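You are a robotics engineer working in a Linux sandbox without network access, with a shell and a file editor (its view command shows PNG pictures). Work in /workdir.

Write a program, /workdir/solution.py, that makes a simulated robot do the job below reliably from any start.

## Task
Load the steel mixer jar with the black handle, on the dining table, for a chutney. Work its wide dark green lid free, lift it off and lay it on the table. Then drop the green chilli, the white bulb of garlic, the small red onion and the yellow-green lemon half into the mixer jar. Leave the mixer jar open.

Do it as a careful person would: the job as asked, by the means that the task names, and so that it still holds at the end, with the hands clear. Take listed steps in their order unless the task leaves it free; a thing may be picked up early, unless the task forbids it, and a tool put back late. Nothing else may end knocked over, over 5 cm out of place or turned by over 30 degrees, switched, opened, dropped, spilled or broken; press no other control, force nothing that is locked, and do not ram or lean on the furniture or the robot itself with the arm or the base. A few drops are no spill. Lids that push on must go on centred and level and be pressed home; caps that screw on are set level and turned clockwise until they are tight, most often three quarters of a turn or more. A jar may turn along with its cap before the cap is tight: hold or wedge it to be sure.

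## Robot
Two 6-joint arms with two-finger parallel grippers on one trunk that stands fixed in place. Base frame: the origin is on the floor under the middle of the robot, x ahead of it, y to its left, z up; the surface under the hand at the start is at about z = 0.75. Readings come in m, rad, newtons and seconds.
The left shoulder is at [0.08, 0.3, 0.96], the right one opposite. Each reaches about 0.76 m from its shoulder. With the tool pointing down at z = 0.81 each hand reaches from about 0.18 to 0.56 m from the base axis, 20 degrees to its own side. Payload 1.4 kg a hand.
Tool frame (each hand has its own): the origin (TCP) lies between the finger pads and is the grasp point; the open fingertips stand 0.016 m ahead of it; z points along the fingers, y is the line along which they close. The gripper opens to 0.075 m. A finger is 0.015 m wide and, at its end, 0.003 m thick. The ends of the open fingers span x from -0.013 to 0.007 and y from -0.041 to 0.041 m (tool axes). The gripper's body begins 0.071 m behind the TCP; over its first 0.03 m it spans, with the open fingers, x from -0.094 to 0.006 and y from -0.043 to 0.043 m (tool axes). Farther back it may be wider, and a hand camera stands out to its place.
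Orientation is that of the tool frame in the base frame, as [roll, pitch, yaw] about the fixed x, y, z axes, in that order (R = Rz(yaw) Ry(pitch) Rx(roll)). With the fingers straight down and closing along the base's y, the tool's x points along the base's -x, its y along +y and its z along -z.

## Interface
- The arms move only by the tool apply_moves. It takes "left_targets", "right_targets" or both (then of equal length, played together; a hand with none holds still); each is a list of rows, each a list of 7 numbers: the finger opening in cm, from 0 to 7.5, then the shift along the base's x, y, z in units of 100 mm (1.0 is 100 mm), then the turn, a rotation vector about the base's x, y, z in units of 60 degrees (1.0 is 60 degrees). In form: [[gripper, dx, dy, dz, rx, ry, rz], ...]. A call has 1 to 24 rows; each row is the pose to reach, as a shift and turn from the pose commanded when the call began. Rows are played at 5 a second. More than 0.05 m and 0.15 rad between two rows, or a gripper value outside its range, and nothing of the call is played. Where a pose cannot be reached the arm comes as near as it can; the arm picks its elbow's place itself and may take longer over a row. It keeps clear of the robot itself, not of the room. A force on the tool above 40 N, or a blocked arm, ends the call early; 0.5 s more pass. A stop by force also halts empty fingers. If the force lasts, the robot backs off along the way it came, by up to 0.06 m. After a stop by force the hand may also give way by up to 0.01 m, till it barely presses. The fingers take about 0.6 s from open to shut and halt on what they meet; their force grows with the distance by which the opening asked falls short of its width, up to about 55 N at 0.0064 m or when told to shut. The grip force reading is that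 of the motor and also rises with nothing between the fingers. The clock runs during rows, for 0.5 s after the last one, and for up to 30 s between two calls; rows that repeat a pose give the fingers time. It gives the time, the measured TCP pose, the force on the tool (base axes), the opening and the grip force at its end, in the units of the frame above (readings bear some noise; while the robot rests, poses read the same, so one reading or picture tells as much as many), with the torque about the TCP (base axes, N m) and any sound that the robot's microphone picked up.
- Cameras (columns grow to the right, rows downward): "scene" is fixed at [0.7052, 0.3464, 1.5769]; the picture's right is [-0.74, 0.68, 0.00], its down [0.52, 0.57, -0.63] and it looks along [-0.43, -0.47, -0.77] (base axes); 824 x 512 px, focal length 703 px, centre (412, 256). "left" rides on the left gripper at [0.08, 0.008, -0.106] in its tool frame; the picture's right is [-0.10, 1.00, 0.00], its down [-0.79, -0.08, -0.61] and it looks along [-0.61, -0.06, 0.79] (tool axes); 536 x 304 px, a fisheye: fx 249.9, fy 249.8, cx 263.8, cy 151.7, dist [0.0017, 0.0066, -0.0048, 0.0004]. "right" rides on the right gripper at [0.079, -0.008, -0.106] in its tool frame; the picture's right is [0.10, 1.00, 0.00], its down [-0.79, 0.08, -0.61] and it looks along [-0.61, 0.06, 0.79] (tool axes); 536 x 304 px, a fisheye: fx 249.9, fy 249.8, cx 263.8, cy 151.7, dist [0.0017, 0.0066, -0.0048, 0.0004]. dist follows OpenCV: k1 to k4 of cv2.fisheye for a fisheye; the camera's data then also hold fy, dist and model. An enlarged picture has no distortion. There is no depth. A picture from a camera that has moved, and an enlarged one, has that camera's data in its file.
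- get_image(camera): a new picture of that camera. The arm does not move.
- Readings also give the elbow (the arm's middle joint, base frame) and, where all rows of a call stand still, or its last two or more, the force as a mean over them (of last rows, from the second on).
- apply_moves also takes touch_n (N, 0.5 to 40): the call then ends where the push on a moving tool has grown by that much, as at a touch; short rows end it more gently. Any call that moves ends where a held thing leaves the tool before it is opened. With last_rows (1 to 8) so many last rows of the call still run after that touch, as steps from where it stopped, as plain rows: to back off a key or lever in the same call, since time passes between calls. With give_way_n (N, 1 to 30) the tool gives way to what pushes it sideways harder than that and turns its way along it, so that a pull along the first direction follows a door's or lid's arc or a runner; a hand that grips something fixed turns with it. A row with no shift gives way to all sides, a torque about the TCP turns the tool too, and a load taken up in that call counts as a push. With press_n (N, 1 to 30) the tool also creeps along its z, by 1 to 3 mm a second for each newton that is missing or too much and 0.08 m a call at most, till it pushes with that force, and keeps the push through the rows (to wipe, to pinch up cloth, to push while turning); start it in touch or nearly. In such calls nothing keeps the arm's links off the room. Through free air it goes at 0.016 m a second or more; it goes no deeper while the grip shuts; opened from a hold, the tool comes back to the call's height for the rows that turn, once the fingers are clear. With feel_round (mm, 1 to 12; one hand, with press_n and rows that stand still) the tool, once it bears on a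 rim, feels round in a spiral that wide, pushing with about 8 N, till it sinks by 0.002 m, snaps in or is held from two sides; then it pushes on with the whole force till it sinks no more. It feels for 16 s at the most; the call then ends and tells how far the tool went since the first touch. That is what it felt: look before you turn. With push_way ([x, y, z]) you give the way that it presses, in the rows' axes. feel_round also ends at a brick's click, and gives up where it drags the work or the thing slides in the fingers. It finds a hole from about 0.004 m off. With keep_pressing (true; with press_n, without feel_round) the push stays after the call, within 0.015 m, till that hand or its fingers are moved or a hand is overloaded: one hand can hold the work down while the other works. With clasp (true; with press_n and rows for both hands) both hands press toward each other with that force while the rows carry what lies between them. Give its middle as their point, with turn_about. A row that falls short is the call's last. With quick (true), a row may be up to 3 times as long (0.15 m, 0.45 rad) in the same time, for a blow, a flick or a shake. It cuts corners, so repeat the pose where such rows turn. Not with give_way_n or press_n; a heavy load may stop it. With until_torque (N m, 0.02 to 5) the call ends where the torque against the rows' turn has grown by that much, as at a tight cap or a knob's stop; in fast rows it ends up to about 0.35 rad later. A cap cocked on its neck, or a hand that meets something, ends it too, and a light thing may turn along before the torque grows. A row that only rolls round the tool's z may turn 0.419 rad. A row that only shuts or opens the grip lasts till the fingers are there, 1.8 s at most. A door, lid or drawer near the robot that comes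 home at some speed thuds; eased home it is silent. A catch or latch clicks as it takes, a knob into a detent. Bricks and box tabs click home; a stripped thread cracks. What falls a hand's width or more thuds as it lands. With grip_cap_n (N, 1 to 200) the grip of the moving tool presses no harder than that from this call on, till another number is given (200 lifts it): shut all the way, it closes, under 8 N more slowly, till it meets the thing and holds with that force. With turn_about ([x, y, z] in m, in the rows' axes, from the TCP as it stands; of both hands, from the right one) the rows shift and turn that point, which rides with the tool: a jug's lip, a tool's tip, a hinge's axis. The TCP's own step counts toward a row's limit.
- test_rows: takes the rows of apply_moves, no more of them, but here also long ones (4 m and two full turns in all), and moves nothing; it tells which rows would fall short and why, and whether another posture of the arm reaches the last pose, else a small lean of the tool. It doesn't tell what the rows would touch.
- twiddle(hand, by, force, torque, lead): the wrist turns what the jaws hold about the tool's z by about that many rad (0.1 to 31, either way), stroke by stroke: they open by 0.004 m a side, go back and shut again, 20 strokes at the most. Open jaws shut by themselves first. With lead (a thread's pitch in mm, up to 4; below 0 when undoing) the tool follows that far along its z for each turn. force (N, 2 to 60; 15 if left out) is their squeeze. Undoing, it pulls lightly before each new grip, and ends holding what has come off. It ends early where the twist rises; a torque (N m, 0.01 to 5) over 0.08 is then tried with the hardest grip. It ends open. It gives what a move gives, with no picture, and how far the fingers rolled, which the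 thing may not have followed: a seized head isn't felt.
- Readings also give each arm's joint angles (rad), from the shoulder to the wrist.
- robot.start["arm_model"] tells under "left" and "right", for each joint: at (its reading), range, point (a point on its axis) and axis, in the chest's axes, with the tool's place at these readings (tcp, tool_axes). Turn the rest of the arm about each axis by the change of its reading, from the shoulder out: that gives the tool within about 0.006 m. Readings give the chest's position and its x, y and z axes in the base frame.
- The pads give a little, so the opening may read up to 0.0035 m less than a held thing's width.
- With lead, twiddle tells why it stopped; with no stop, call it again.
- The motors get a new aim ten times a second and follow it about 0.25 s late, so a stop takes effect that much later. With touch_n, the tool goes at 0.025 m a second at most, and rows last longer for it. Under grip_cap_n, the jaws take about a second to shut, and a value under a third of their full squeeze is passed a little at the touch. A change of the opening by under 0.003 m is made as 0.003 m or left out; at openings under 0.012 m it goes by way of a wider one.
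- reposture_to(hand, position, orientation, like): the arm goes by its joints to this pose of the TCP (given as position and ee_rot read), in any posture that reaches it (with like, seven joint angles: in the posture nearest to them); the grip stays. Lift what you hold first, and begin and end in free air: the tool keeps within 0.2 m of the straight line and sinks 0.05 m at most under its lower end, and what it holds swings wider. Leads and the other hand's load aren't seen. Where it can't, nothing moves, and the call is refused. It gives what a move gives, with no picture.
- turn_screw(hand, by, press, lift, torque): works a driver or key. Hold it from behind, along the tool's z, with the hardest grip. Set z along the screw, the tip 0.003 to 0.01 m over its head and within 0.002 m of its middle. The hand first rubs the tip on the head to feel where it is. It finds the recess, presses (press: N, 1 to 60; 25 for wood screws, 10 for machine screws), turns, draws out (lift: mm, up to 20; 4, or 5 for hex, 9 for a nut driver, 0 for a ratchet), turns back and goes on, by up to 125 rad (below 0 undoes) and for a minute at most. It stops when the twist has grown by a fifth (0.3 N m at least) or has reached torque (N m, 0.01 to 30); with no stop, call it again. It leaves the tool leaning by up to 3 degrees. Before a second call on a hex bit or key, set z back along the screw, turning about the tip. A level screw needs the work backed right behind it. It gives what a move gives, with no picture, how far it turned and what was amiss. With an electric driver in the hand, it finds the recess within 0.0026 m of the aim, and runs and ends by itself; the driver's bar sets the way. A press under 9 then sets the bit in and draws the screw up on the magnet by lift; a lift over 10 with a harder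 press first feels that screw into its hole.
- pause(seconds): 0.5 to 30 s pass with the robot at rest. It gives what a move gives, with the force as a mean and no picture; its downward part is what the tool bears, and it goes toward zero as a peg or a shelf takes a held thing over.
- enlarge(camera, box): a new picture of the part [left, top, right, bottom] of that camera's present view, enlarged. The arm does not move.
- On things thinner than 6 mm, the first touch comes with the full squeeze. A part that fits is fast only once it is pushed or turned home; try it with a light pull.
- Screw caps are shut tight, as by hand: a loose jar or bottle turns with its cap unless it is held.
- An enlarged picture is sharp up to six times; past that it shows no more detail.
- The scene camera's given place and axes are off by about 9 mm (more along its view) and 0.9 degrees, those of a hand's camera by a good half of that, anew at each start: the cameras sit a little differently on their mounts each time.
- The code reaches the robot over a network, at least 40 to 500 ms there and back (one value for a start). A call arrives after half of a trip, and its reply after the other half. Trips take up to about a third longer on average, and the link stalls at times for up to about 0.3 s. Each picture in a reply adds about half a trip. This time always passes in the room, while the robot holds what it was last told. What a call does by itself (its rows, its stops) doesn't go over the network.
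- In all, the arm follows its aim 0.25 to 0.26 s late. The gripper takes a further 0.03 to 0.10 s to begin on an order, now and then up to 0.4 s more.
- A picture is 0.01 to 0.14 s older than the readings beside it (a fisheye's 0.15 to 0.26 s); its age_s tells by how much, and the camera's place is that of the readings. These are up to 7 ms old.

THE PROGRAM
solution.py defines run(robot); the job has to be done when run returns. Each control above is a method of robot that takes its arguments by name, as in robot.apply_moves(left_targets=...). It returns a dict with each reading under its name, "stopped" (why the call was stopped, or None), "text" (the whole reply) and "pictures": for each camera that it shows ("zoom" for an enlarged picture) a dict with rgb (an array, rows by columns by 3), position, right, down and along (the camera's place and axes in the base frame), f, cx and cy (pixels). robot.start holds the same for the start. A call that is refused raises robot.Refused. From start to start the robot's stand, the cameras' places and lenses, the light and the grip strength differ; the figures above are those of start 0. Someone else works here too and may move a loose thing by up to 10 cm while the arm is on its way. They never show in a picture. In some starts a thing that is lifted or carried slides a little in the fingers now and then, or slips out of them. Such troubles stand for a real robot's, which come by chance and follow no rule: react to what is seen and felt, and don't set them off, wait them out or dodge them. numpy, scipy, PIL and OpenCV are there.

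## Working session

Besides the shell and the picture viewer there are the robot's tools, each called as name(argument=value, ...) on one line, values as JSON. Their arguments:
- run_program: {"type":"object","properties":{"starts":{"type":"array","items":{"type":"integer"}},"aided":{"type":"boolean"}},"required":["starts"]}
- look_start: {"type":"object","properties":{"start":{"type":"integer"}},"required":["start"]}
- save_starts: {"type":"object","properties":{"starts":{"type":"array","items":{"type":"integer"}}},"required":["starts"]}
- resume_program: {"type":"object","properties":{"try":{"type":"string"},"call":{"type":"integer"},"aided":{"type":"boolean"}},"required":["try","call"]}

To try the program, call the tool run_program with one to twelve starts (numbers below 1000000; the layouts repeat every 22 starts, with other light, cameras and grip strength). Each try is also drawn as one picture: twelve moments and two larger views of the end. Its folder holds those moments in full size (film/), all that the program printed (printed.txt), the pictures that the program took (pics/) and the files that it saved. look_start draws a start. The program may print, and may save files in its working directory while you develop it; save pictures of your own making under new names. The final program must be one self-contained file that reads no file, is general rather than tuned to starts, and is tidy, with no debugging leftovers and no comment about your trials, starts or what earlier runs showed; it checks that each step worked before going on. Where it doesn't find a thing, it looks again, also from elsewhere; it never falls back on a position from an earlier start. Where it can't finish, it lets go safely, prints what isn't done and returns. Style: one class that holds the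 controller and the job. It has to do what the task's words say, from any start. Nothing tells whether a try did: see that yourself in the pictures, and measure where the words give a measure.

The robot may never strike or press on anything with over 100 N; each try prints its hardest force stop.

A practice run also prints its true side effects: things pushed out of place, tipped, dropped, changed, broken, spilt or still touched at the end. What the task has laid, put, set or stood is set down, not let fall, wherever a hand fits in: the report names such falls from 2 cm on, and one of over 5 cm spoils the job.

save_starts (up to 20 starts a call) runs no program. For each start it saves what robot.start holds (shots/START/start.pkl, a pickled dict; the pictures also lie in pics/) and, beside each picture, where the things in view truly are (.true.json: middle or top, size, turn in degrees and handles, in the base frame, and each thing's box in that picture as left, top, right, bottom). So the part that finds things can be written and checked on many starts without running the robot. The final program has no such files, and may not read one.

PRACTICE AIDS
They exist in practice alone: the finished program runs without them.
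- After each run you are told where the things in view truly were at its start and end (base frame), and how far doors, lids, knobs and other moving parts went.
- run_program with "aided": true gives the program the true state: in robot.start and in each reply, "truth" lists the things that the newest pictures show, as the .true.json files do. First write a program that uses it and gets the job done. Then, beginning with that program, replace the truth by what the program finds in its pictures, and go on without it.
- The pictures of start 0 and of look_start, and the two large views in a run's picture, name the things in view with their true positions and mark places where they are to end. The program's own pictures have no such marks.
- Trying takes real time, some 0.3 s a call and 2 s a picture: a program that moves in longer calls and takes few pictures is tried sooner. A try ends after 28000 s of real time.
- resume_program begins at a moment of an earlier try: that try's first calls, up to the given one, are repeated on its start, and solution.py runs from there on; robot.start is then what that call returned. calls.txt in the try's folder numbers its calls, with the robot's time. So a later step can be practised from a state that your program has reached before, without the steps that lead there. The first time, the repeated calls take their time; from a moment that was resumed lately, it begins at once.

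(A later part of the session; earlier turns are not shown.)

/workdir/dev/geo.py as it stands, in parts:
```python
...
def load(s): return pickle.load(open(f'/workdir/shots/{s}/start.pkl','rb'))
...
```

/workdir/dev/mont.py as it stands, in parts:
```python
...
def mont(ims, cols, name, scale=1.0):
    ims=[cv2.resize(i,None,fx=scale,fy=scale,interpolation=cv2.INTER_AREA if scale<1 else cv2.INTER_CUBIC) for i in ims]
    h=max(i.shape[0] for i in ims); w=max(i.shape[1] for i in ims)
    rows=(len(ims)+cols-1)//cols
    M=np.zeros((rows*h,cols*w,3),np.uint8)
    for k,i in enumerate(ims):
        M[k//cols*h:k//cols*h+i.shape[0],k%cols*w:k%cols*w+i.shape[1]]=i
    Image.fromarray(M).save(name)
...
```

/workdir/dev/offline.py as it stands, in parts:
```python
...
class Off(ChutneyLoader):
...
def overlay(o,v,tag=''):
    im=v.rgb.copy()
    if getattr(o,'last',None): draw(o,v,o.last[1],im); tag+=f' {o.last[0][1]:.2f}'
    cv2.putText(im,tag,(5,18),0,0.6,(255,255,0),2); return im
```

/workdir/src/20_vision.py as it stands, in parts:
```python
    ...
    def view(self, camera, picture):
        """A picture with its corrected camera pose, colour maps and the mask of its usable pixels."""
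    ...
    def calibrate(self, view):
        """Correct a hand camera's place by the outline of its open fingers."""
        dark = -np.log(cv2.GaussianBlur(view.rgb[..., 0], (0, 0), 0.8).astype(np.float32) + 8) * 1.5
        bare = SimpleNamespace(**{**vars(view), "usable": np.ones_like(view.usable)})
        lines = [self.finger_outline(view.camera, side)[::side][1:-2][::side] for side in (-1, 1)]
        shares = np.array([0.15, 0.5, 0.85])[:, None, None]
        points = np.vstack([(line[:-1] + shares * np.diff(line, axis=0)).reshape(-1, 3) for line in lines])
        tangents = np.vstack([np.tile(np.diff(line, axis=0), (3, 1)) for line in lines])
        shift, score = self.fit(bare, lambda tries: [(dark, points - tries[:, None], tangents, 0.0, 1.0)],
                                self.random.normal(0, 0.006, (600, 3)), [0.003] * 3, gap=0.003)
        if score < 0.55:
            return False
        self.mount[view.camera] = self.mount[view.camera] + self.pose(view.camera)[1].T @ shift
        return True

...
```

```bash
cd /workdir && cat dev/offline.py dev/base.py dev/kin.py dev/geo.py dev/showlog.py dev/mont.py; cat solution.py
```

```text
import sys,glob,pickle,numpy as np; sys.path.insert(0,'/workdir/dev')
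from mont import mont
import cv2
np.set_printoptions(precision=1,suppress=True,linewidth=200)
src=''.join(open(f).read() for f in sorted(glob.glob('/workdir/src/*.py')))
exec(compile(src,'all','exec'))
NAMES={'chilli':'green chilli','garlic':'garlic','onion':'onion','lemon':'lemon half'}
class Off(ChutneyLoader):
    def __init__(s): s.mount={h:np.zeros(3) for h in HANDS}; s.wood={}; s.state={}; s.random=np.random.default_rng(0); s.held={h:None for h in HANDS}
    def pose(s,h): return np.array(s.state[h+'_position']),Rotation.from_euler('xyz',s.state[h+'_ee_rot']).as_matrix()
    def width(s,h): return s.state[h+'_gripper_width']
def replay(run):
    o=Off(); L=pickle.load(open(run+'/log.pkl','rb')); cal=set()
    for e in L:
        o.state=e['st']; c=e['cam']
        if c=='scene' and e['pic']['f']>1100: continue
        v=o.view(c,e['pic'])
        if c in HANDS and c not in cal:
            if o.calibrate(v): cal.add(c); v=o.view(c,e['pic'])
            else: print('calibration failed',run,c,e['tag'])
        yield o,v,e,{t['name']:t for t in e['truth'] or []}
def draw(o,v,edges,im):
    for image,points,tangents,radius,weight in edges:
        n=np.cross(points-v.origin,tangents); n/=np.linalg.norm(n,axis=-1,keepdims=True)
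        for q,c in((points+radius*n,(0,255,255)),(points+(radius+0.004)*n,(255,0,255))):
            for u in o.project(v,q)[0]: cv2.circle(im,(int(round(u[0]*4)),int(round(u[1]*4))),4 if c[0]==0 else 2,c,-1,cv2.LINE_AA,2)
_fit=ChutneyLoader.fit
def fit(self,view,model,*a,**k):
    r=_fit(self,view,model,*a,**k); self.last=(r,model(r[0][None])); return r
Off.fit=fit
def overlay(o,v,tag=''):
    im=v.rgb.copy()
    if getattr(o,'last',None): draw(o,v,o.last[1],im); tag+=f' {o.last[0][1]:.2f}'
    cv2.putText(im,tag,(5,18),0,0.6,(255,255,0),2); return im
import numpy as np, pickle, sys
from scipy.spatial.transform import Rotation as Rot
from PIL import Image
from geo import *
from kin import *
np.set_printoptions(precision=4,suppress=True,linewidth=200)
J1={'left':np.array([0.06,0.3]),'right':np.array([0.06,-0.3])}
class Ctl:
    def __init__(s,robot):
        s.r=robot; s.st=dict(robot.start); s.grip={h:s.st[h+'_gripper_width']*100 if s.st[h+'_grip_force']<3 else 0 for h in J1}
        s.grip={h:min(7.5,g) for h,g in s.grip.items()}
        s.log=[]; s.tr={}
        s.upd(robot.start)
    def upd(s,r):
        s.st.update(r)
        for t in r.get('truth',[]) or []: s.tr[t['name']]=t
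        return r
    def pose(s,h): return np.array(s.st[h+'_position']),Rot.from_euler('xyz',s.st[h+'_ee_rot']).as_matrix()
    def az(s,h,P): d=np.array(P[:2])-J1[h]; return np.arctan2(d[1],d[0])
    def show(s,h,tag=''):
        t=s.st
        print(tag,h,'t',t['clock'],'p',t[h+'_position'],'F',t[h+'_ft_force'],'M',t[h+'_moment'],'w',t[h+'_gripper_width'],'g',t[h+'_grip_force'],'stop',t['stopped'],t.get('sound',''),t.get('heard',''))
    def rows(s,h,d,rv,step=0.03,ang=0.12,hold=0):
        n=max(1,int(np.ceil(max(np.linalg.norm(d)/step,np.linalg.norm(rv)/ang))))
        return [[s.grip[h],*(np.array(d)*k/n*10),*(np.array(rv)*k/n/np.radians(60))] for k in list(range(1,n+1))+[n]*hold]
    def shift(s,h,d,rv=(0,0,0),step=0.03,ang=0.12,hold=0,**kw):
        d=np.array(d,float); rv=np.array(rv,float)
        n=max(1,int(np.ceil(max(np.linalg.norm(d)/step,np.linalg.norm(rv)/ang))))
        parts=int(np.ceil(n/(23-hold)))
        for k in range(parts):
            r=s.upd(s.r.apply_moves(**{h+'_targets':[[float(x) for x in row] for row in s.rows(h,d/parts,rv/parts,step,ang,hold)]},**kw))
            if r['stopped']: print('  stopped:',r['stopped']); break
        return r
    def go(s,h,P,R=None,fix=0,**kw):
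        for k in range(fix+1):
            p,r=s.pose(h)
            rv=np.zeros(3) if R is None else Rot.from_matrix(R@r.T).as_rotvec()
            if k and np.linalg.norm(P-p)<0.0012: break
            res=s.shift(h,np.array(P)-p,rv,**kw)
        return res
    def setgrip(s,h,w,n=2,**kw):
        s.grip[h]=w
        return s.upd(s.r.apply_moves(**{h+'_targets':[[w,0,0,0,0,0,0]]*n},**kw))
    def pic(s,c,tag='',box=None):
        r=s.r.get_image(camera=c) if box is None else s.r.enlarge(camera=c,box=[int(b) for b in box])
        s.upd({'truth':r.get('truth')})
        p=list(r['pictures'].values())[0]
        s.log.append(dict(tag=tag,cam=c,pic=p,st={k:v for k,v in s.st.items() if k not in('pictures','text')},truth=r.get('truth')))
        pickle.dump(s.log,open('log.pkl','wb'))
        return p
    def zoom(s,X,tag='',half=0.16):
        p=s.r.start['pictures'].get('scene') or s.scene
        u=project(p,X)[0]; w=p['f']*half/np.linalg.norm(X-p['position'])
        b=[max(0,u[0]-w*1.3),max(0,u[1]-w*0.85),min(824,u[0]+w*1.3),min(512,u[1]+w*0.85)]
        return s.pic('scene',tag,b)
import numpy as np
from scipy.spatial.transform import Rotation as Rot
from scipy.optimize import least_squares
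CH=np.array([0,0,0.96])
def fk(m,q,full=False):
    R=np.eye(3); t=np.zeros(3); pts=[];axs=[]
    for i in range(7):
        a=np.array(m['axis'][i]); p=np.array(m['point'][i])
        pts.append(R@p+t+CH); axs.append(R@a)
        if not a.any(): continue
        Ri=Rot.from_rotvec(a/np.linalg.norm(a)*(q[i]-m['at'][i])).as_matrix()
        t=t+R@(p-Ri@p); R=R@Ri
    P=R@np.array(m['tcp'])+t+CH; Rt=R@np.array(m['tool_axes']).T
    return (P,Rt,np.array(pts),np.array(axs)) if full else (P,Rt)
def ik(m,P,R,q0=None):
    idx=[0,1,3,4,5,6]; rg=np.array(m['range'])[idx]
    q0=np.array(m['at'] if q0 is None else q0)
    def f(x):
        q=np.zeros(7); q[idx]=x; p,r=fk(m,q)
        return np.r_[p-P,0.2*Rot.from_matrix(r@R.T).as_rotvec()]
    s=least_squares(f,np.clip(q0[idx],rg[:,0]+1e-3,rg[:,1]-1e-3),bounds=(rg[:,0],rg[:,1]))
    q=np.zeros(7); q[idx]=s.x
    return q,np.linalg.norm(s.fun)
def ori(az,tilt,roll=0):
    D=np.diag([-1.,1,-1])
    return Rot.from_euler('z',az).as_matrix()@Rot.from_euler('y',-tilt).as_matrix()@D@Rot.from_euler('z',roll).as_matrix()
import numpy as np, pickle, json, cv2
from scipy.spatial.transform import Rotation as Rot
def project(p,X):
    d=np.atleast_2d(X)-np.array(p['position'])
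    x,y,z=d@np.array(p['right']),d@np.array(p['down']),d@np.array(p['along'])
    if p.get('model')=='fisheye':
        r=np.hypot(x,y)+1e-12; th=np.arctan2(r,z); k=p['dist']
        td=th*(1+k[0]*th**2+k[1]*th**4+k[2]*th**6+k[3]*th**8)
        return np.c_[p['cx']+p['f']*td*x/r,p['cy']+p['fy']*td*y/r]
    return np.c_[p['cx']+p['f']*x/z,p['cy']+p['f']*y/z]
def rays(p,uv):
    uv=np.atleast_2d(uv).astype(float)
    a=(uv[:,0]-p['cx'])/p['f']; b=(uv[:,1]-p['cy'])/p.get('fy',p['f'])
    if p.get('model')=='fisheye':
        td=np.hypot(a,b)+1e-12; th=td.copy(); k=p['dist']
        for _ in range(8): th=td/(1+k[0]*th**2+k[1]*th**4+k[2]*th**6+k[3]*th**8)
        v=np.c_[np.sin(th)*a/td,np.sin(th)*b/td,np.cos(th)]
    else:
        v=np.c_[a,b,np.ones_like(a)]; v/=np.linalg.norm(v,axis=1)[:,None]
    return v@np.array([p['right'],p['down'],p['along']])
def onplane(p,uv,z):
    r=rays(p,uv); o=np.array(p['position']); return o+r*((z-o[2])/r[:,2])[:,None]
def load(s): return pickle.load(open(f'/workdir/shots/{s}/start.pkl','rb'))
def truth(s,c): return {t['name']:t for t in json.load(open(f'/workdir/shots/{s}/pics/000_{c}.true.json'))['things']}
import sys,pickle; sys.path.insert(0,'/workdir/dev')
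from mont import *
import glob
d=sorted(glob.glob('/workdir/runs/*'))[-1] if sys.argv[1]=='last' else glob.glob('/workdir/runs/'+sys.argv[1]+'*')[0]
L=pickle.load(open(d+'/log.pkl','rb'))
sel=sys.argv[2] if len(sys.argv)>2 else ''
ims=[]
for k,e in enumerate(L):
    if sel and not any(x in e['cam']+':'+e['tag'] for x in sel.split(',')): continue
    im=e['pic']['rgb']; sc=min(536/im.shape[1],333/im.shape[0]); im=cv2.resize(im,None,fx=sc,fy=sc,interpolation=cv2.INTER_AREA)
    cv2.putText(im,f"{k} {e['tag']}",(5,18),0,0.6,(0,255,255),2); ims.append(im)
mont(ims,3,'/workdir/dev/m1.png'); print(d,len(ims))
import pickle, numpy as np, cv2, sys, json
from PIL import Image
def mont(ims, cols, name, scale=1.0):
    ims=[cv2.resize(i,None,fx=scale,fy=scale,interpolation=cv2.INTER_AREA if scale<1 else cv2.INTER_CUBIC) for i in ims]
    h=max(i.shape[0] for i in ims); w=max(i.shape[1] for i in ims)
    rows=(len(ims)+cols-1)//cols
    M=np.zeros((rows*h,cols*w,3),np.uint8)
    for k,i in enumerate(ims):
        M[k//cols*h:k//cols*h+i.shape[0],k%cols*w:k%cols*w+i.shape[1]]=i
    Image.fromarray(M).save(name)
if __name__=='__main__':
    for part in range(4):
        ims=[]
        for s in range(part*6,part*6+6):
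            st=pickle.load(open(f'shots/{s}/start.pkl','rb'))
            im=st['pictures']['scene']['rgb'].copy()
            cv2.putText(im,str(s),(10,30),0,1,(255,255,0),2)
            ims.append(im)
        mont(ims,2,f'dev/m{part}.png',1.0)
import sys; sys.path.insert(0,'/workdir/dev')
from base import *
rad=np.radians
def U(az): return np.array([np.cos(az),np.sin(az),0])
def run(robot):
    c=Ctl(robot)
    home={h:c.pose(h) for h in J1}
    c.go('right',[0.28,-0.15,0.96],ori(0.35,0)); c.pic('right','sv1')
    c.go('right',[0.42,-0.17,0.99],ori(0.2,rad(20))); c.pic('right','sv2')
    c.go('right',[0.36,-0.25,0.99],ori(0.2,rad(20)))
    c.go('left',[0.28,0.17,0.96],ori(-0.35,0)); c.pic('left','sv1')
    h='left'
    K=np.array(c.tr['mixer jar lid']['centre']); K[2]=0.94
    yaw=rad(c.tr['mixer jar']['yaw'])
    H=K+0.111*U(yaw); H[2]=0.845
    az=yaw-rad(150); R=ori(az,rad(52)); u=U(az)
    c.go(h,H-0.12*u+[0,0,0.04],R,fix=1); c.pic(h,'h_far')
    K2=np.array(c.tr['mixer jar lid']['centre']); K2[2]=0.94
    if np.linalg.norm(K2-K)>0.002: print('JAR MOVED',K2-K)
    K=K2; yaw=rad(c.tr['mixer jar']['yaw']); H=K+0.111*U(yaw); H[2]=0.845
    c.go(h,H-0.05*u,R,fix=1); c.pic(h,'h_mid')
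    c.go(h,H,R,fix=1); c.pic(h,'h_at')
    c.setgrip(h,0); c.show(h,'shut'); c.zoom(K-[0,0,0.06],'shut')
    h='right'
    K=np.array(c.tr['mixer jar lid']['centre']); K[2]=0.94
    az=c.az(h,K); R=ori(az,rad(45)); u=U(az)
    c.go(h,K-0.07*u+[0,0,0.06],R); c.pic(h,'k_far')
    c.go(h,K+[0,0,0.04]+0.002*u,R,fix=1); c.pic(h,'k_above')
    r=c.shift(h,[0,0,-0.05],step=0.004,touch_n=4); c.show(h,'touch'); c.pic(h,'k_touch')
    c.setgrip(h,0); c.show(h,'shut'); c.pic(h,'k_shut')
    p0={h:c.pose(h) for h in J1}; off=np.zeros(3); offr=np.zeros(3); rec=[dict(c.st,pictures=None,off=off.copy(),offr=offr.copy())]
    for i in range(20):
        e=p0['left'][0]-c.pose('left')[0]
        dl=np.array([0,0,-0.004])+np.clip(0.7*e,-0.01,0.01)*[1,1,1]*(1)
        dr=np.array([0,0,0.008])
        r=c.upd(robot.apply_moves(left_targets=c.rows('left',dl,[0,0,0],step=1,hold=1),right_targets=c.rows('right',dr,[0,0,0],step=1,hold=1)))
        off+=dl; offr+=dr; rec.append(dict(c.st,pictures=None,off=off.copy(),offr=offr.copy()))
        if r.get('heard') or r['stopped'] or c.pose('right')[0][2]>p0['right'][0][2]+0.03: break
    pickle.dump(rec,open('rec.pkl','wb'))
    print('POP',i,r.get('heard'),r['stopped'],'F before',rec[-2]['right_mean force' if 'right_mean force' in rec[-2] else 'right_ft_force'],'left off',off,'drift',np.array(rec[-2]['left_position'])-p0['left'][0],np.array(rec[-2]['right_position'])-p0['right'][0])
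    c.zoom(K-[0,0,0.06],'pop')
    c.shift('left',-off); c.go(h,K+[0,0,0.08],R); c.pic(h,'k_off')
    S=K+[0.15,-0.12,0]; S[2]=0.85; R2=ori(c.az(h,S),rad(45))
    c.go(h,[S[0],S[1],1.02],R2); c.go(h,S,R2); c.pic(h,'lid_low')
    r=c.shift(h,[0,0,-0.08],step=0.005,touch_n=4); c.show(h,'lid touch'); c.pic(h,'lid_touch')
    c.setgrip(h,6); c.shift(h,[0,0,0.06]); c.pic(h,'lid_down'); c.go(h,[0.45,-0.2,0.95],R2); c.go(h,*home[h])
    c.setgrip('left',6); c.shift('left',-0.1*U(yaw-rad(150))+[0,0,0.03]); c.pic('left','released'); c.go('left',*home['left'])
    c.pic('scene','open')
    for n,h,zt in (('green chilli','left',0.0),('garlic','right',0.008),('onion','left',0.012),('lemon half','right',0.0)):
        X=np.array(c.tr[n]['centre']); az=c.az(h,X)
        def orient():
            if n!='green chilli': return ori(az,rad(10))
            a=(rad(c.tr[n]['yaw'])-az+np.pi/2)%np.pi-np.pi/2+az
            return ori(a,0)
        c.grip[h]=7.5
        c.go(h,[X[0],X[1],0.89],orient()); c.pic(h,n+'_hi')
        X2=np.array(c.tr[n]['centre'])
        if np.linalg.norm(X2-X)>0.002: print(n,'MOVED',X2-X)
        X=X2; R=orient()
        c.go(h,[X[0],X[1],0.83],R,fix=1); c.pic(h,n+'_lo')
        X2=np.array(c.tr[n]['centre'])
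        if np.linalg.norm(X2-X)>0.002: print(n,'MOVED later',X2-X); X=X2; c.go(h,[X[0],X[1],0.83],R,fix=1)
        if n=='green chilli': c.grip[h]=4
        c.go(h,[X[0],X[1],0.79],R,fix=1)
        c.shift(h,[0,0,-0.05],step=0.004,touch_n=3); c.show(h,n+' touch'); c.pic(h,n+'_at')
        c.shift(h,[0,0,0.002+zt])
        c.setgrip(h,0,n=3,grip_cap_n=15); c.show(h,n+' shut')
        c.shift(h,[0,0,0.06]); c.show(h,n+' up'); c.pic(h,n+'_held')
        Jc=np.array(c.tr['mixer jar']['centre'])-0.027*U(rad(c.tr['mixer jar']['yaw']))
        azj=c.az(h,Jc); Rj=ori(azj,rad(40))
        P=Jc-0.15*U(azj); P[2]=1.0
        c.go(h,[X[0],X[1],0.96],ori(az,rad(20)))
        c.go(h,P,Rj); c.pic(h,n+'_j1')
        c.go(h,[Jc[0],Jc[1],0.98],Rj,fix=1); c.pic(h,n+'_j2')
        c.go(h,[Jc[0],Jc[1],0.925],Rj); c.show(h,n+' in')
        c.setgrip(h,min(7.5,c.st[h+'_gripper_width']*100+2),n=3); c.go(h,[Jc[0],Jc[1],1.0],Rj); c.pic(h,n+'_j3')
        c.go(h,P,Rj); c.go(h,home[h][0]+[0,0,0.05],home[h][1])
    c.pic('scene','end')
```

```bash
cd /workdir && cat dev/t_fit.py dev/t_food.py dev/t_tip2.py; cat > dev/t_cal.py <<'EOF'
from offline import *
ims=[]
for s in range(0,6):
    st=pickle.load(open(f'/workdir/shots/{s}/start.pkl','rb'))
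    o=Off(); o.state=st
    for h in HANDS:
        v=o.view(h,st['pictures'][h]); ok=o.calibrate(v)
        print(s,h,ok,o.last[0][0]*1000,round(o.last[0][1],2))
        if s<3: ims.append(overlay(o,v,f'{s} {h}'))
mont(ims,2,'/workdir/dev/m1.png',1.5)
EOF
cd dev && python t_cal.py
```

```text
from offline import *
import time
ims=[]
for run in sorted(glob.glob('/workdir/runs/006*'))[:2]:
    for o,v,e,T in replay(run):
        t=time.time(); tag=e['tag']
        if tag=='sv1':
            print(run[-7:],e['cam'],'mount',o.mount[e['cam']]*1000,o.last[0][1])
            if len(ims)==0: ims.append(overlay(o,v))
        if 'mixer jar lid' not in T: continue
        K=np.array(T['mixer jar lid']['centre'])
        if tag in('sv2','k_far','k_above'):
            r=o.find_lid(v,0.921); print(tag,None if r is None else (r-K+[0,0,0.009])*1000,np.degrees(o.last[0][0][3:5]),round(o.last[0][1],2),round(time.time()-t,2)); ims.append(overlay(o,v,tag))
        if tag in('h_far','h_mid','h_at'):
            r=o.find_jar(v,K+0.02,0.03); print(tag,None if r is None else ((r.foot-[*K[:2],0.75])*1000,np.degrees(r.pose[3:]),(r.grip-[K[0],K[1]+0.109,0.845])*1000),round(o.last[0][1],2),round(time.time()-t,2)); ims.append(overlay(o,v,tag))
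mont(ims[:12],3,'/workdir/dev/m1.png')
from offline import *
ims=[]
for run in sorted(glob.glob('/workdir/runs/006*')):
    for o,v,e,T in replay(run):
        if e['tag']=='sv1': print(run[-7:],e['cam'],'mount',o.mount[e['cam']]*1000)
        for n,tn in NAMES.items():
            if e['tag'] in('sv1',tn+'_hi',tn+'_lo',tn+'_at') and tn in T:
                f=o.find_food(v,n)
                print('  ',e['tag'],n,[(((s.place-T[tn]['centre'])[:2]*1000).round().tolist(),round(float(s.score),2),round(float(s.radius*1000),1)) for s in f])
        if e['tag'] in('sv1','green chilli_held','onion_lo'):
            im=v.rgb.copy(); im[~v.usable]=im[~v.usable]//2+np.array([0,0,100],np.uint8); ims.append(im)
mont(ims[:6],3,'/workdir/dev/m1.png')
from offline import *
from geo import load
ys=np.arange(-0.075,0.0751,0.0002); zs=np.arange(0.025,-0.075,-0.0002); xs=np.arange(0.02,-0.08,-0.0002)
A=[];B=[];M=[]
for s in range(40):
    st=load(s); o=Off(); o.state=st; c='left'
    v=o.view(c,st['pictures'][c])
    if not o.calibrate(v): continue
    M.append(o.mount[c]*1000)
    v=o.view(c,st['pictures'][c]); P,R=o.pose(c)
    g=np.stack(np.broadcast_arrays(0.007,ys[None],zs[:,None]),-1); A.append(o.sample(v,v.rgb[...,0].astype(np.float32),P+g@R.T)[0])
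    g=np.stack(np.broadcast_arrays(xs[None],-0.0375,zs[:,None]),-1); B.append(o.sample(v,v.rgb[...,0].astype(np.float32),P+g@R.T)[0])
print(len(M),np.mean(M,0),np.std(M,0))
A=np.mean(A,0);B=np.mean(B,0)
for z in(0.016,0.014,0.01,0.005,0,-0.01,-0.02,-0.03,-0.04,-0.05):
    i=np.argmin(abs(zs-z)); g=np.gradient(A[i]); h=len(ys)//2; l=ys<-0.038; r=ys>0.038
    gb=np.gradient(B[i]); k=(xs<-0.002)
    print(z,'outer',round((ys[l][g[l].argmin()]+0.0375)*1000,1),round((ys[r][g[r].argmax()]-0.0375)*1000,1),'back x',round(xs[k][gb[k].argmax()]*1000,1))
mont([np.dstack([np.clip(X*1.4,0,255).astype(np.uint8)]*3) for X in(A,B)],2,'/workdir/dev/m1.png',0.8)
0 left False [ 6.6 11.  -6. ] 0.09
0 right False [ 1.4 -7.  -0.3] 0.26
1 left False [  3.3  14.3 -15.2] 0.21
1 right False [ 9.3 -3.8 -9. ] 0.14
2 left False [-24.1   2.9  -2. ] 0.2
2 right False [-1.7 23.6 -4.8] 0.27
3 left False [ -1.1  10.7 -12.8] 0.14
3 right False [  8.5 -10.5  -0.5] 0.2
4 left False [  0.6  -8.7 -18.1] 0.2
4 right False [  4.7  -5.5 -10.5] 0.12
5 left False [-26.1   0.   10. ] 0.22
5 right False [-2.2 21.5  9.1] 0.29
```

```bash
cd /workdir && python - <<'EOF'
import re
p='src/20_vision.py'; s=open(p).read()
s=s.replace("tangents = np.vstack([np.tile(np.diff(line, axis=0), (3, 1)) for line in lines])","tangents = np.vstack([np.tile(-np.diff(line, axis=0), (3, 1)) for line in lines])")
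open(p,'w').write(s)
EOF
cd dev && python t_cal.py
```

```text
0 left True [-0.9  2.5  4.1] 0.93
0 right True [ 3.  -1.  -7.6] 0.99
1 left True [ 0.6 -0.1  4. ] 0.94
1 right True [3.3 5.2 7.4] 1.0
2 left True [ 6.4  1.5 -7. ] 0.94
2 right True [-5.6  2.4 -2.8] 0.99
3 left True [-3.3 -1.   6.3] 0.96
3 right True [ 0.6  1.8 -0.6] 0.96
4 left True [ 2.5  5.2 -1. ] 0.92
4 right True [ 2.7  0.6 -2.2] 1.0
5 left True [ 6.3 -2.1  0.6] 0.94
5 right True [ 8.   1.  -7.7] 0.98
```

View /workdir/dev/m1.png

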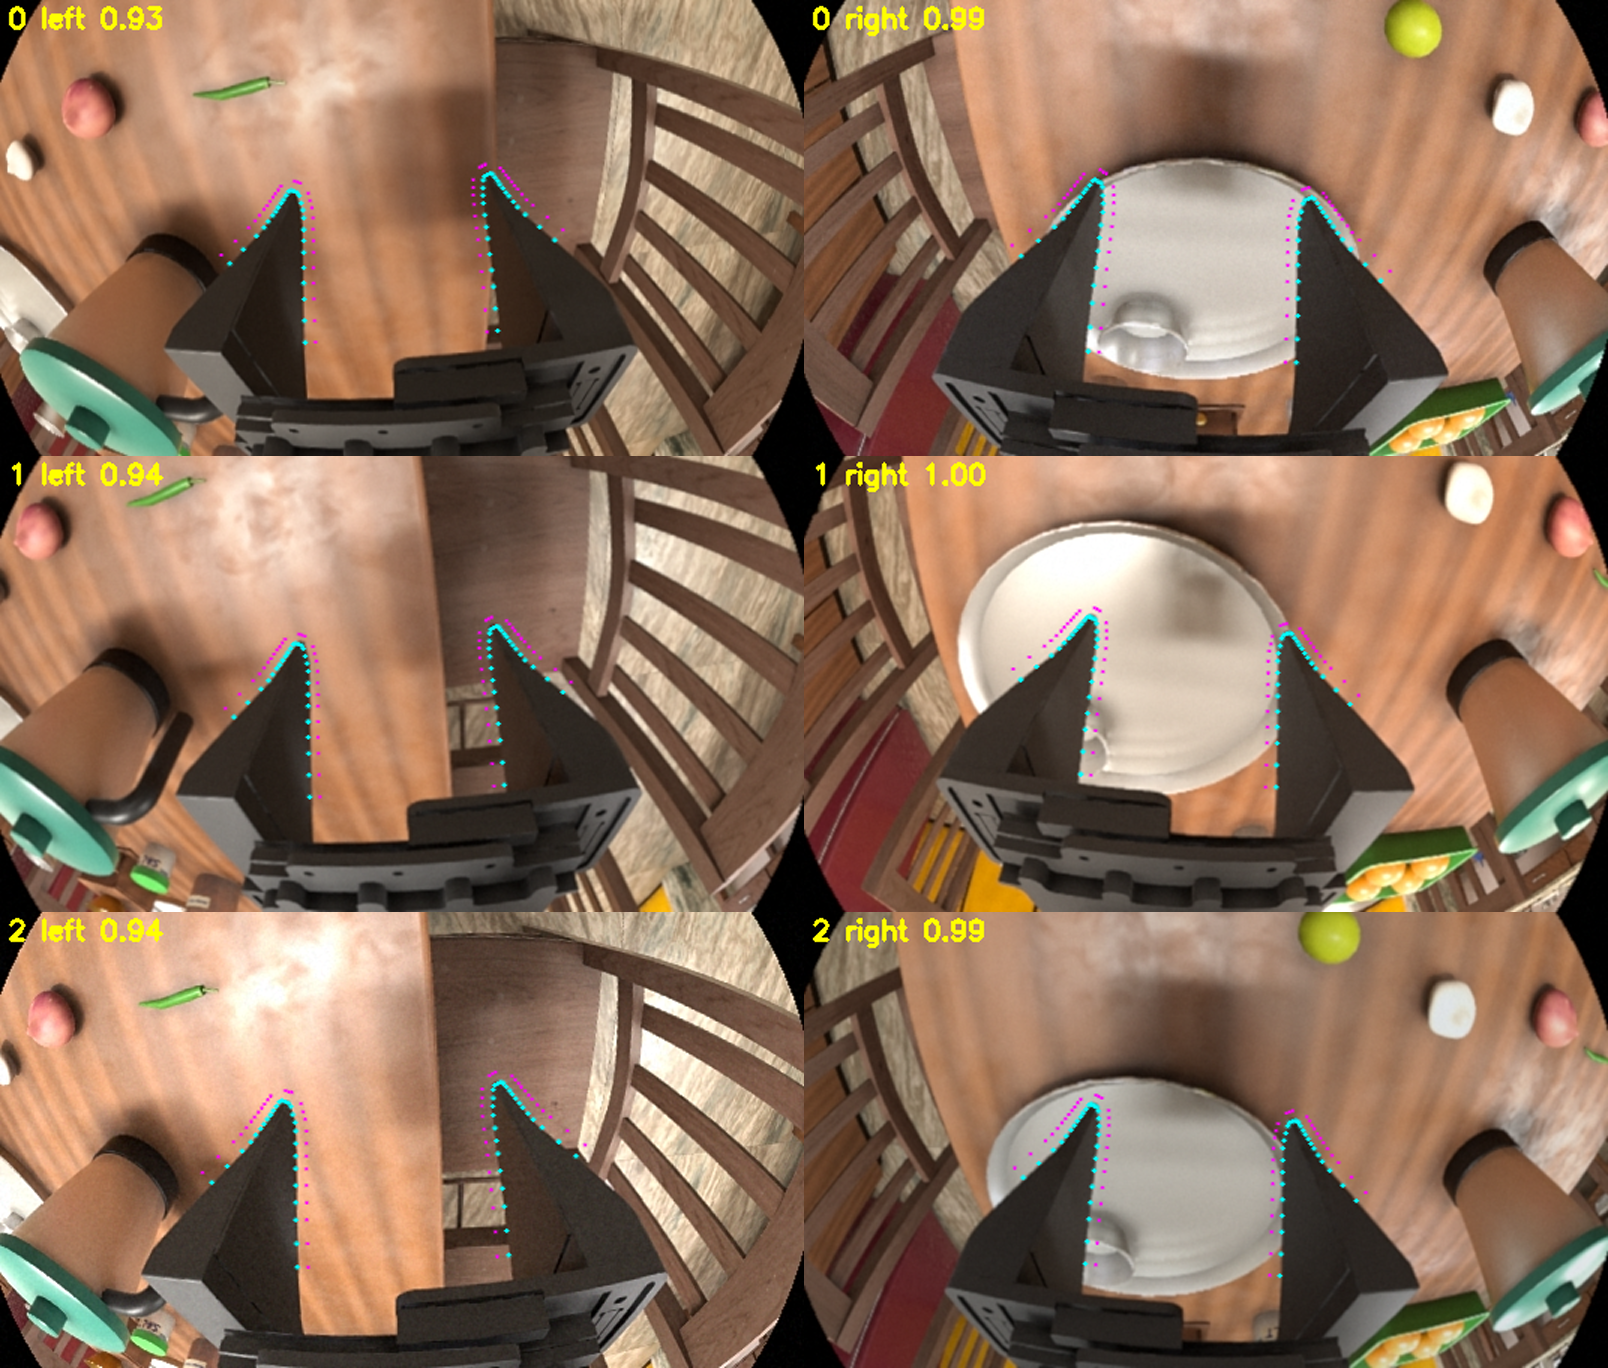

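```bash
cd /workdir/dev && cat > t_cal2.py <<'EOF'
from offline import *
M={h:[] for h in HANDS}; S=[]
for s in range(40):
    st=pickle.load(open(f'/workdir/shots/{s}/start.pkl','rb'))
    o=Off(); o.state=st
    for h in HANDS:
        v=o.view(h,st['pictures'][h]); ok=o.calibrate(v); S.append(o.last[0][1]); M[h].append(o.mount[h]*1000)
for h in HANDS: print(h,np.mean(M[h],0),np.std(M[h],0))
print(np.sort(S)[:6]*100)
EOF
python t_cal2.py; python t_fit.py
```

```text
left [0.4 0.6 0.5] [5.  2.5 5.1]
right [0.3 0.4 0.5] [4.6 3.3 5.3]
[91.9 92.1 92.2 92.2 92.7 92.8]
_start0 right mount [-3.3 -0.3  8. ] 0.9664336442947388
sv2 [ -5.8  -4.1 -10.9] [-0.8  1.1] 0.7 0.14
_start0 left mount [ 0.5  1.8 -2.6] 0.9763224720954895
h_far (array([11.4,  2.4,  0.5]), array([  5.4,  -2.5, 451.3]), array([ 4.7, -6.6, 10.7])) 0.77 0.2
h_mid (array([ 6.7, -3. ,  6.5]), array([ 3.9, -3.3, 91.2]), array([-0.9, -9.6, 13.8])) 0.76 0.2
h_at (array([ 4.9, -4.6,  9. ]), array([ 2.2, -4. , 91.1]), array([-3.8, -8.3, 13.1])) 0.78 0.2
k_far [-1.6 -1.8 -6.8] [-2.3  4.3] 0.72 0.13
k_above [ 0.7 -6.  -5.9] [-1.8  3.5] 0.65 0.13
_start1 right mount [-3.5  5.  -7.8] 0.9722235798835754
sv2 [  9.   -5.5 -12.7] [-0.1  3.1] 0.78 0.13
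_start1 left mount [ 0.7 -0.3 -5.8] 0.9814848899841309
h_far (array([ 6.4, -3.8, -3.5]), array([ 3.2,  2. , 91.7]), array([ 6.5, -9.2,  2.8])) 0.8 0.2
h_mid (array([ 2.8, -5.7,  0.4]), array([ 2.5,  1.8, 92. ]), array([  2. , -10. ,   5.3])) 0.79 0.2
h_at (array([ 1.7, -7.7,  1.2]), array([  2.2,   2. , 452.2]), array([  0.7, -11.4,   5.5])) 0.81 0.2
k_far [-1.8 -6.9 -7.7] [0.2 2.7] 0.73 0.14
k_above [-2.7 -3.1 -5.7] [0.4 1.8] 0.74 0.14
```

View /workdir/dev/m1.png

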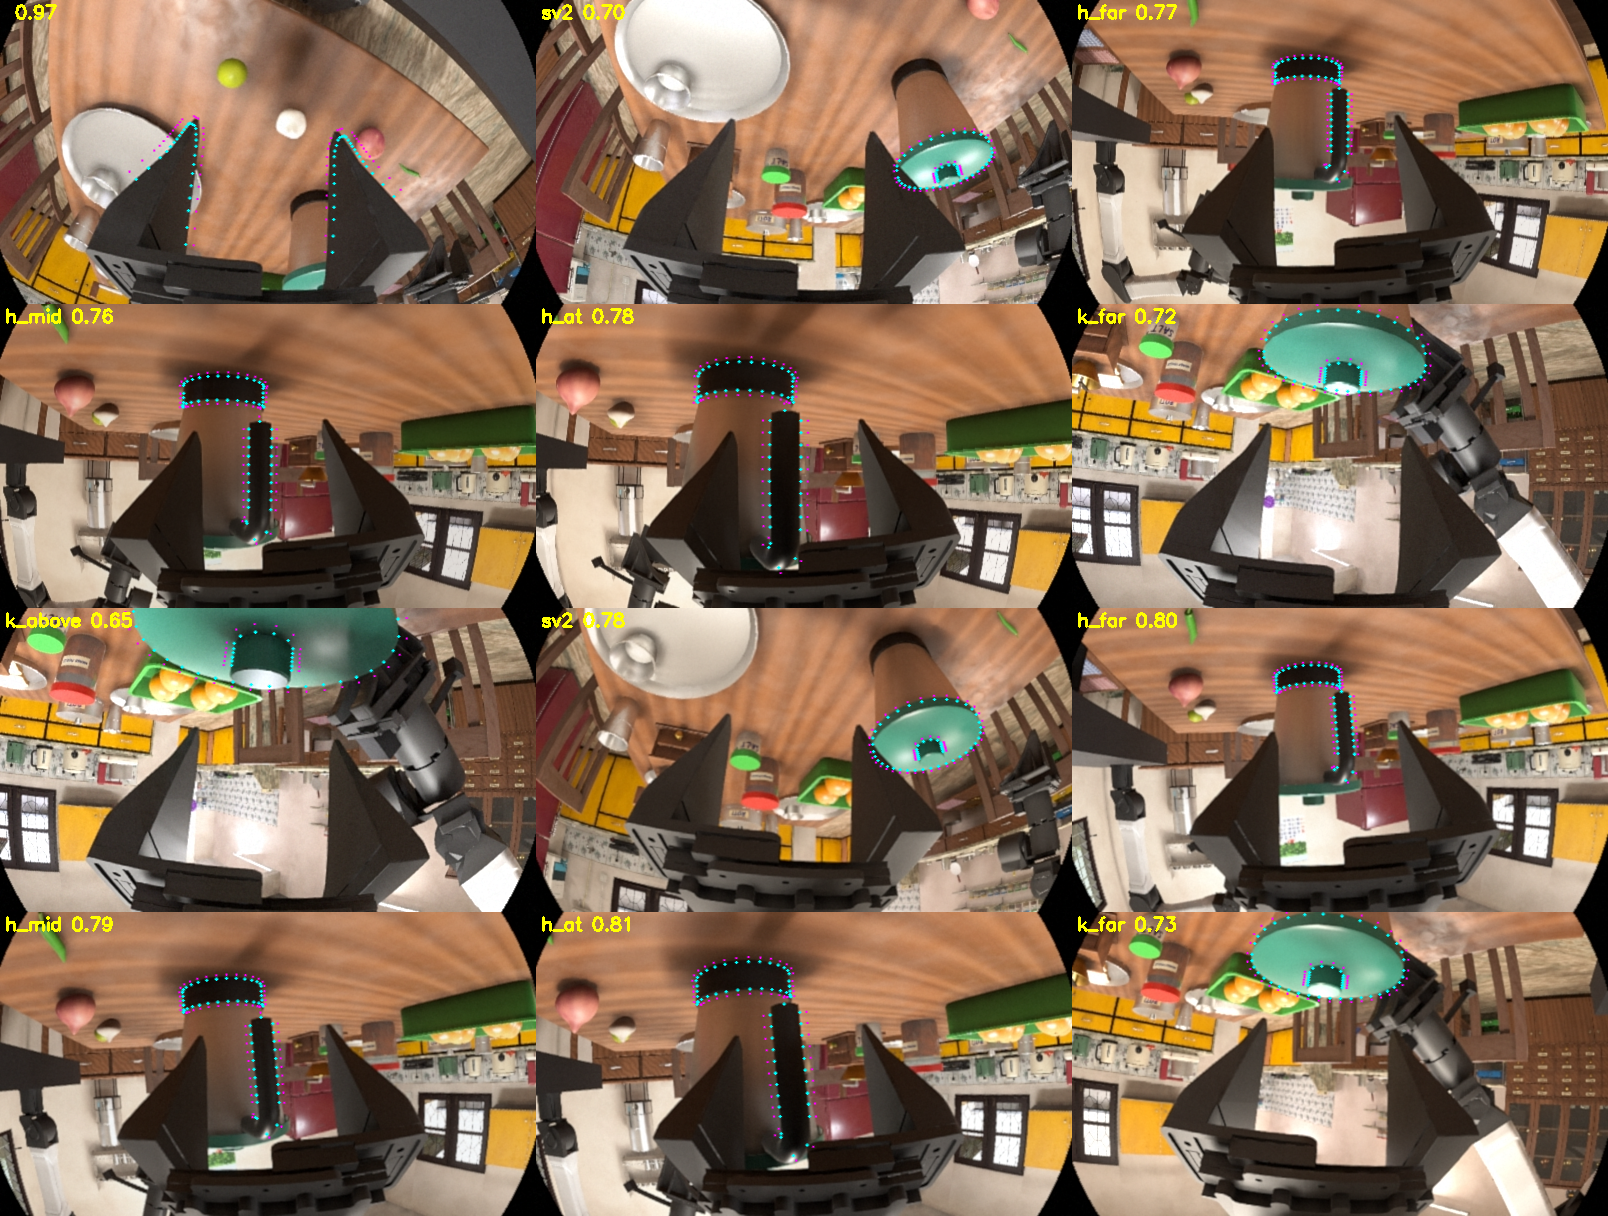

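```bash
cd /workdir/dev && python - <<'EOF'
from geo import *
np.set_printoptions(precision=4,suppress=True,linewidth=200)
for s in (0,7):
    st=load(s)
    for h in ('left','right')[:2 if s==0 else 1]:
        m=st['arm_model'][h]
        print(s,h,[k for k in m])
        for i in range(7): print(i,m['at'][i],m['range'][i],m['point'][i],m['axis'][i])
        print(m['tcp'],m['tool_axes'])
print([k for k in st if k not in('pictures',)])
print(st['chest position'])
print({k:v for k,v in st['pictures']['left'].items() if k!='rgb'})
EOF
python showlog.py 006_start1 _j1,_j2,_at
```

```text
0 left ['at', 'range', 'point', 'axis', 'slides', 'tcp', 'tool_axes']
0 0.00192 [-2.58309, 3.01942] [0.06, 0.3, -0.0409] [0.0, 0.0, -1.0]
1 0.46426 [-1.53589, 2.05949] [0.08, 0.2999, 0.0] [0.0019, 1.0, 0.0]
2 0.0 [0.0, 0.0] [0.08, 0.2999, 0.0] [0.0, 0.0, 0.0]
3 1.63049 [0.03491, 3.05433] [0.1982, 0.2997, 0.2361] [0.0019, 1.0, 0.0]
4 1.03917 [-1.53589, 1.53589] [0.4404, 0.2992, 0.1654] [0.0019, 1.0, 0.0]
5 1.57638 [0.03491, 3.10669] [0.4804, 0.2992, 0.0917] [1.0, -0.0019, 0.0076]
6 -0.00506 [-2.05949, 2.05949] [0.4412, 0.2995, 0.0561] [-0.0076, -0.0056, 1.0]
[0.3982, 0.3005, -0.0752] [[-0.9999, 0.0069, -0.0076], [0.0069, 1.0, 0.0057], [0.0076, 0.0056, -1.0]]
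0 right ['at', 'range', 'point', 'axis', 'slides', 'tcp', 'tool_axes']
0 -0.00436 [-2.58309, 3.01942] [0.06, -0.3, -0.0409] [0.0, 0.0, 1.0]
1 0.4688 [-1.53589, 2.05949] [0.08, -0.3001, 0.0] [0.0043, 1.0, 0.0]
2 0.0 [0.0, 0.0] [0.08, -0.3001, 0.0] [0.0, 0.0, 0.0]
3 1.62874 [0.03491, 3.05433] [0.1993, -0.3006, 0.2355] [0.0043, 1.0, 0.0]
4 1.04824 [-1.53589, 1.53589] [0.4412, -0.3016, 0.1642] [0.0043, 1.0, 0.0]
5 1.56329 [0.03491, 3.10669] [0.4804, -0.3018, 0.0901] [-1.0, 0.0043, 0.0041]
6 -0.00489 [-2.05949, 2.05949] [0.4408, -0.3014, 0.0549] [-0.004, 0.0076, -1.0]
[0.3963, -0.3004, -0.0759] [[-1.0, -0.0005, 0.004], [-0.0005, 1.0, 0.0076], [-0.004, 0.0076, -1.0]]
7 left ['at', 'range', 'point', 'axis', 'slides', 'tcp', 'tool_axes']
0 0.00332 [-2.58309, 3.01942] [0.06, 0.3, -0.0409] [0.0, 0.0, -1.0]
1 0.46391 [-1.53589, 2.05949] [0.08, 0.2999, 0.0] [0.0034, 1.0, 0.0]
2 0.0 [0.0, 0.0] [0.08, 0.2999, 0.0] [0.0, 0.0, 0.0]
3 1.627 [0.03491, 3.05433] [0.1981, 0.2995, 0.2361] [0.0034, 1.0, 0.0]
4 1.04249 [-1.53589, 1.53589] [0.4406, 0.2987, 0.1664] [0.0034, 1.0, 0.0]
5 1.57638 [0.03491, 3.10669] [0.4807, 0.2986, 0.0927] [1.0, -0.0034, 0.0081]
6 -0.00489 [-2.05949, 2.05949] [0.4414, 0.2989, 0.0571] [-0.0082, -0.0056, 1.0]
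[0.3985, 0.3, -0.0743] [[-0.9999, 0.0083, -0.0081], [0.0083, 1.0, 0.0056], [0.0082, 0.0056, -1.0]]
['stopped', 'text', 'clock', 'left_position', 'left_ee_rot', 'left_ft_force', 'left_moment', 'left_gripper_width', 'left_grip_force', 'left_joint angles', 'left_elbow', 'right_position', 'right_ee_rot', 'right_ft_force', 'right_moment', 'right_gripper_width', 'right_grip_force', 'right_joint angles', 'right_elbow', 'chest position', 'chest axes', 'arm_model']
[-0.0001, 0.0001, 0.9601]
{'position': array([0.3182, 0.3083, 0.9912]), 'right': array([0.1066, 0.9943, 0.007 ]), 'down': array([ 0.78  , -0.0879,  0.6195]), 'along': array([ 0.6166, -0.0605, -0.7849]), 'f': 249.9, 'cx': 263.8, 'cy': 151.7, 'fy': 249.8, 'dist': array([ 0.0017,  0.0066, -0.0048,  0.0004]), 'model': 'fisheye', 'age_s': 0.235}
/workdir/runs/006_start1 13
```

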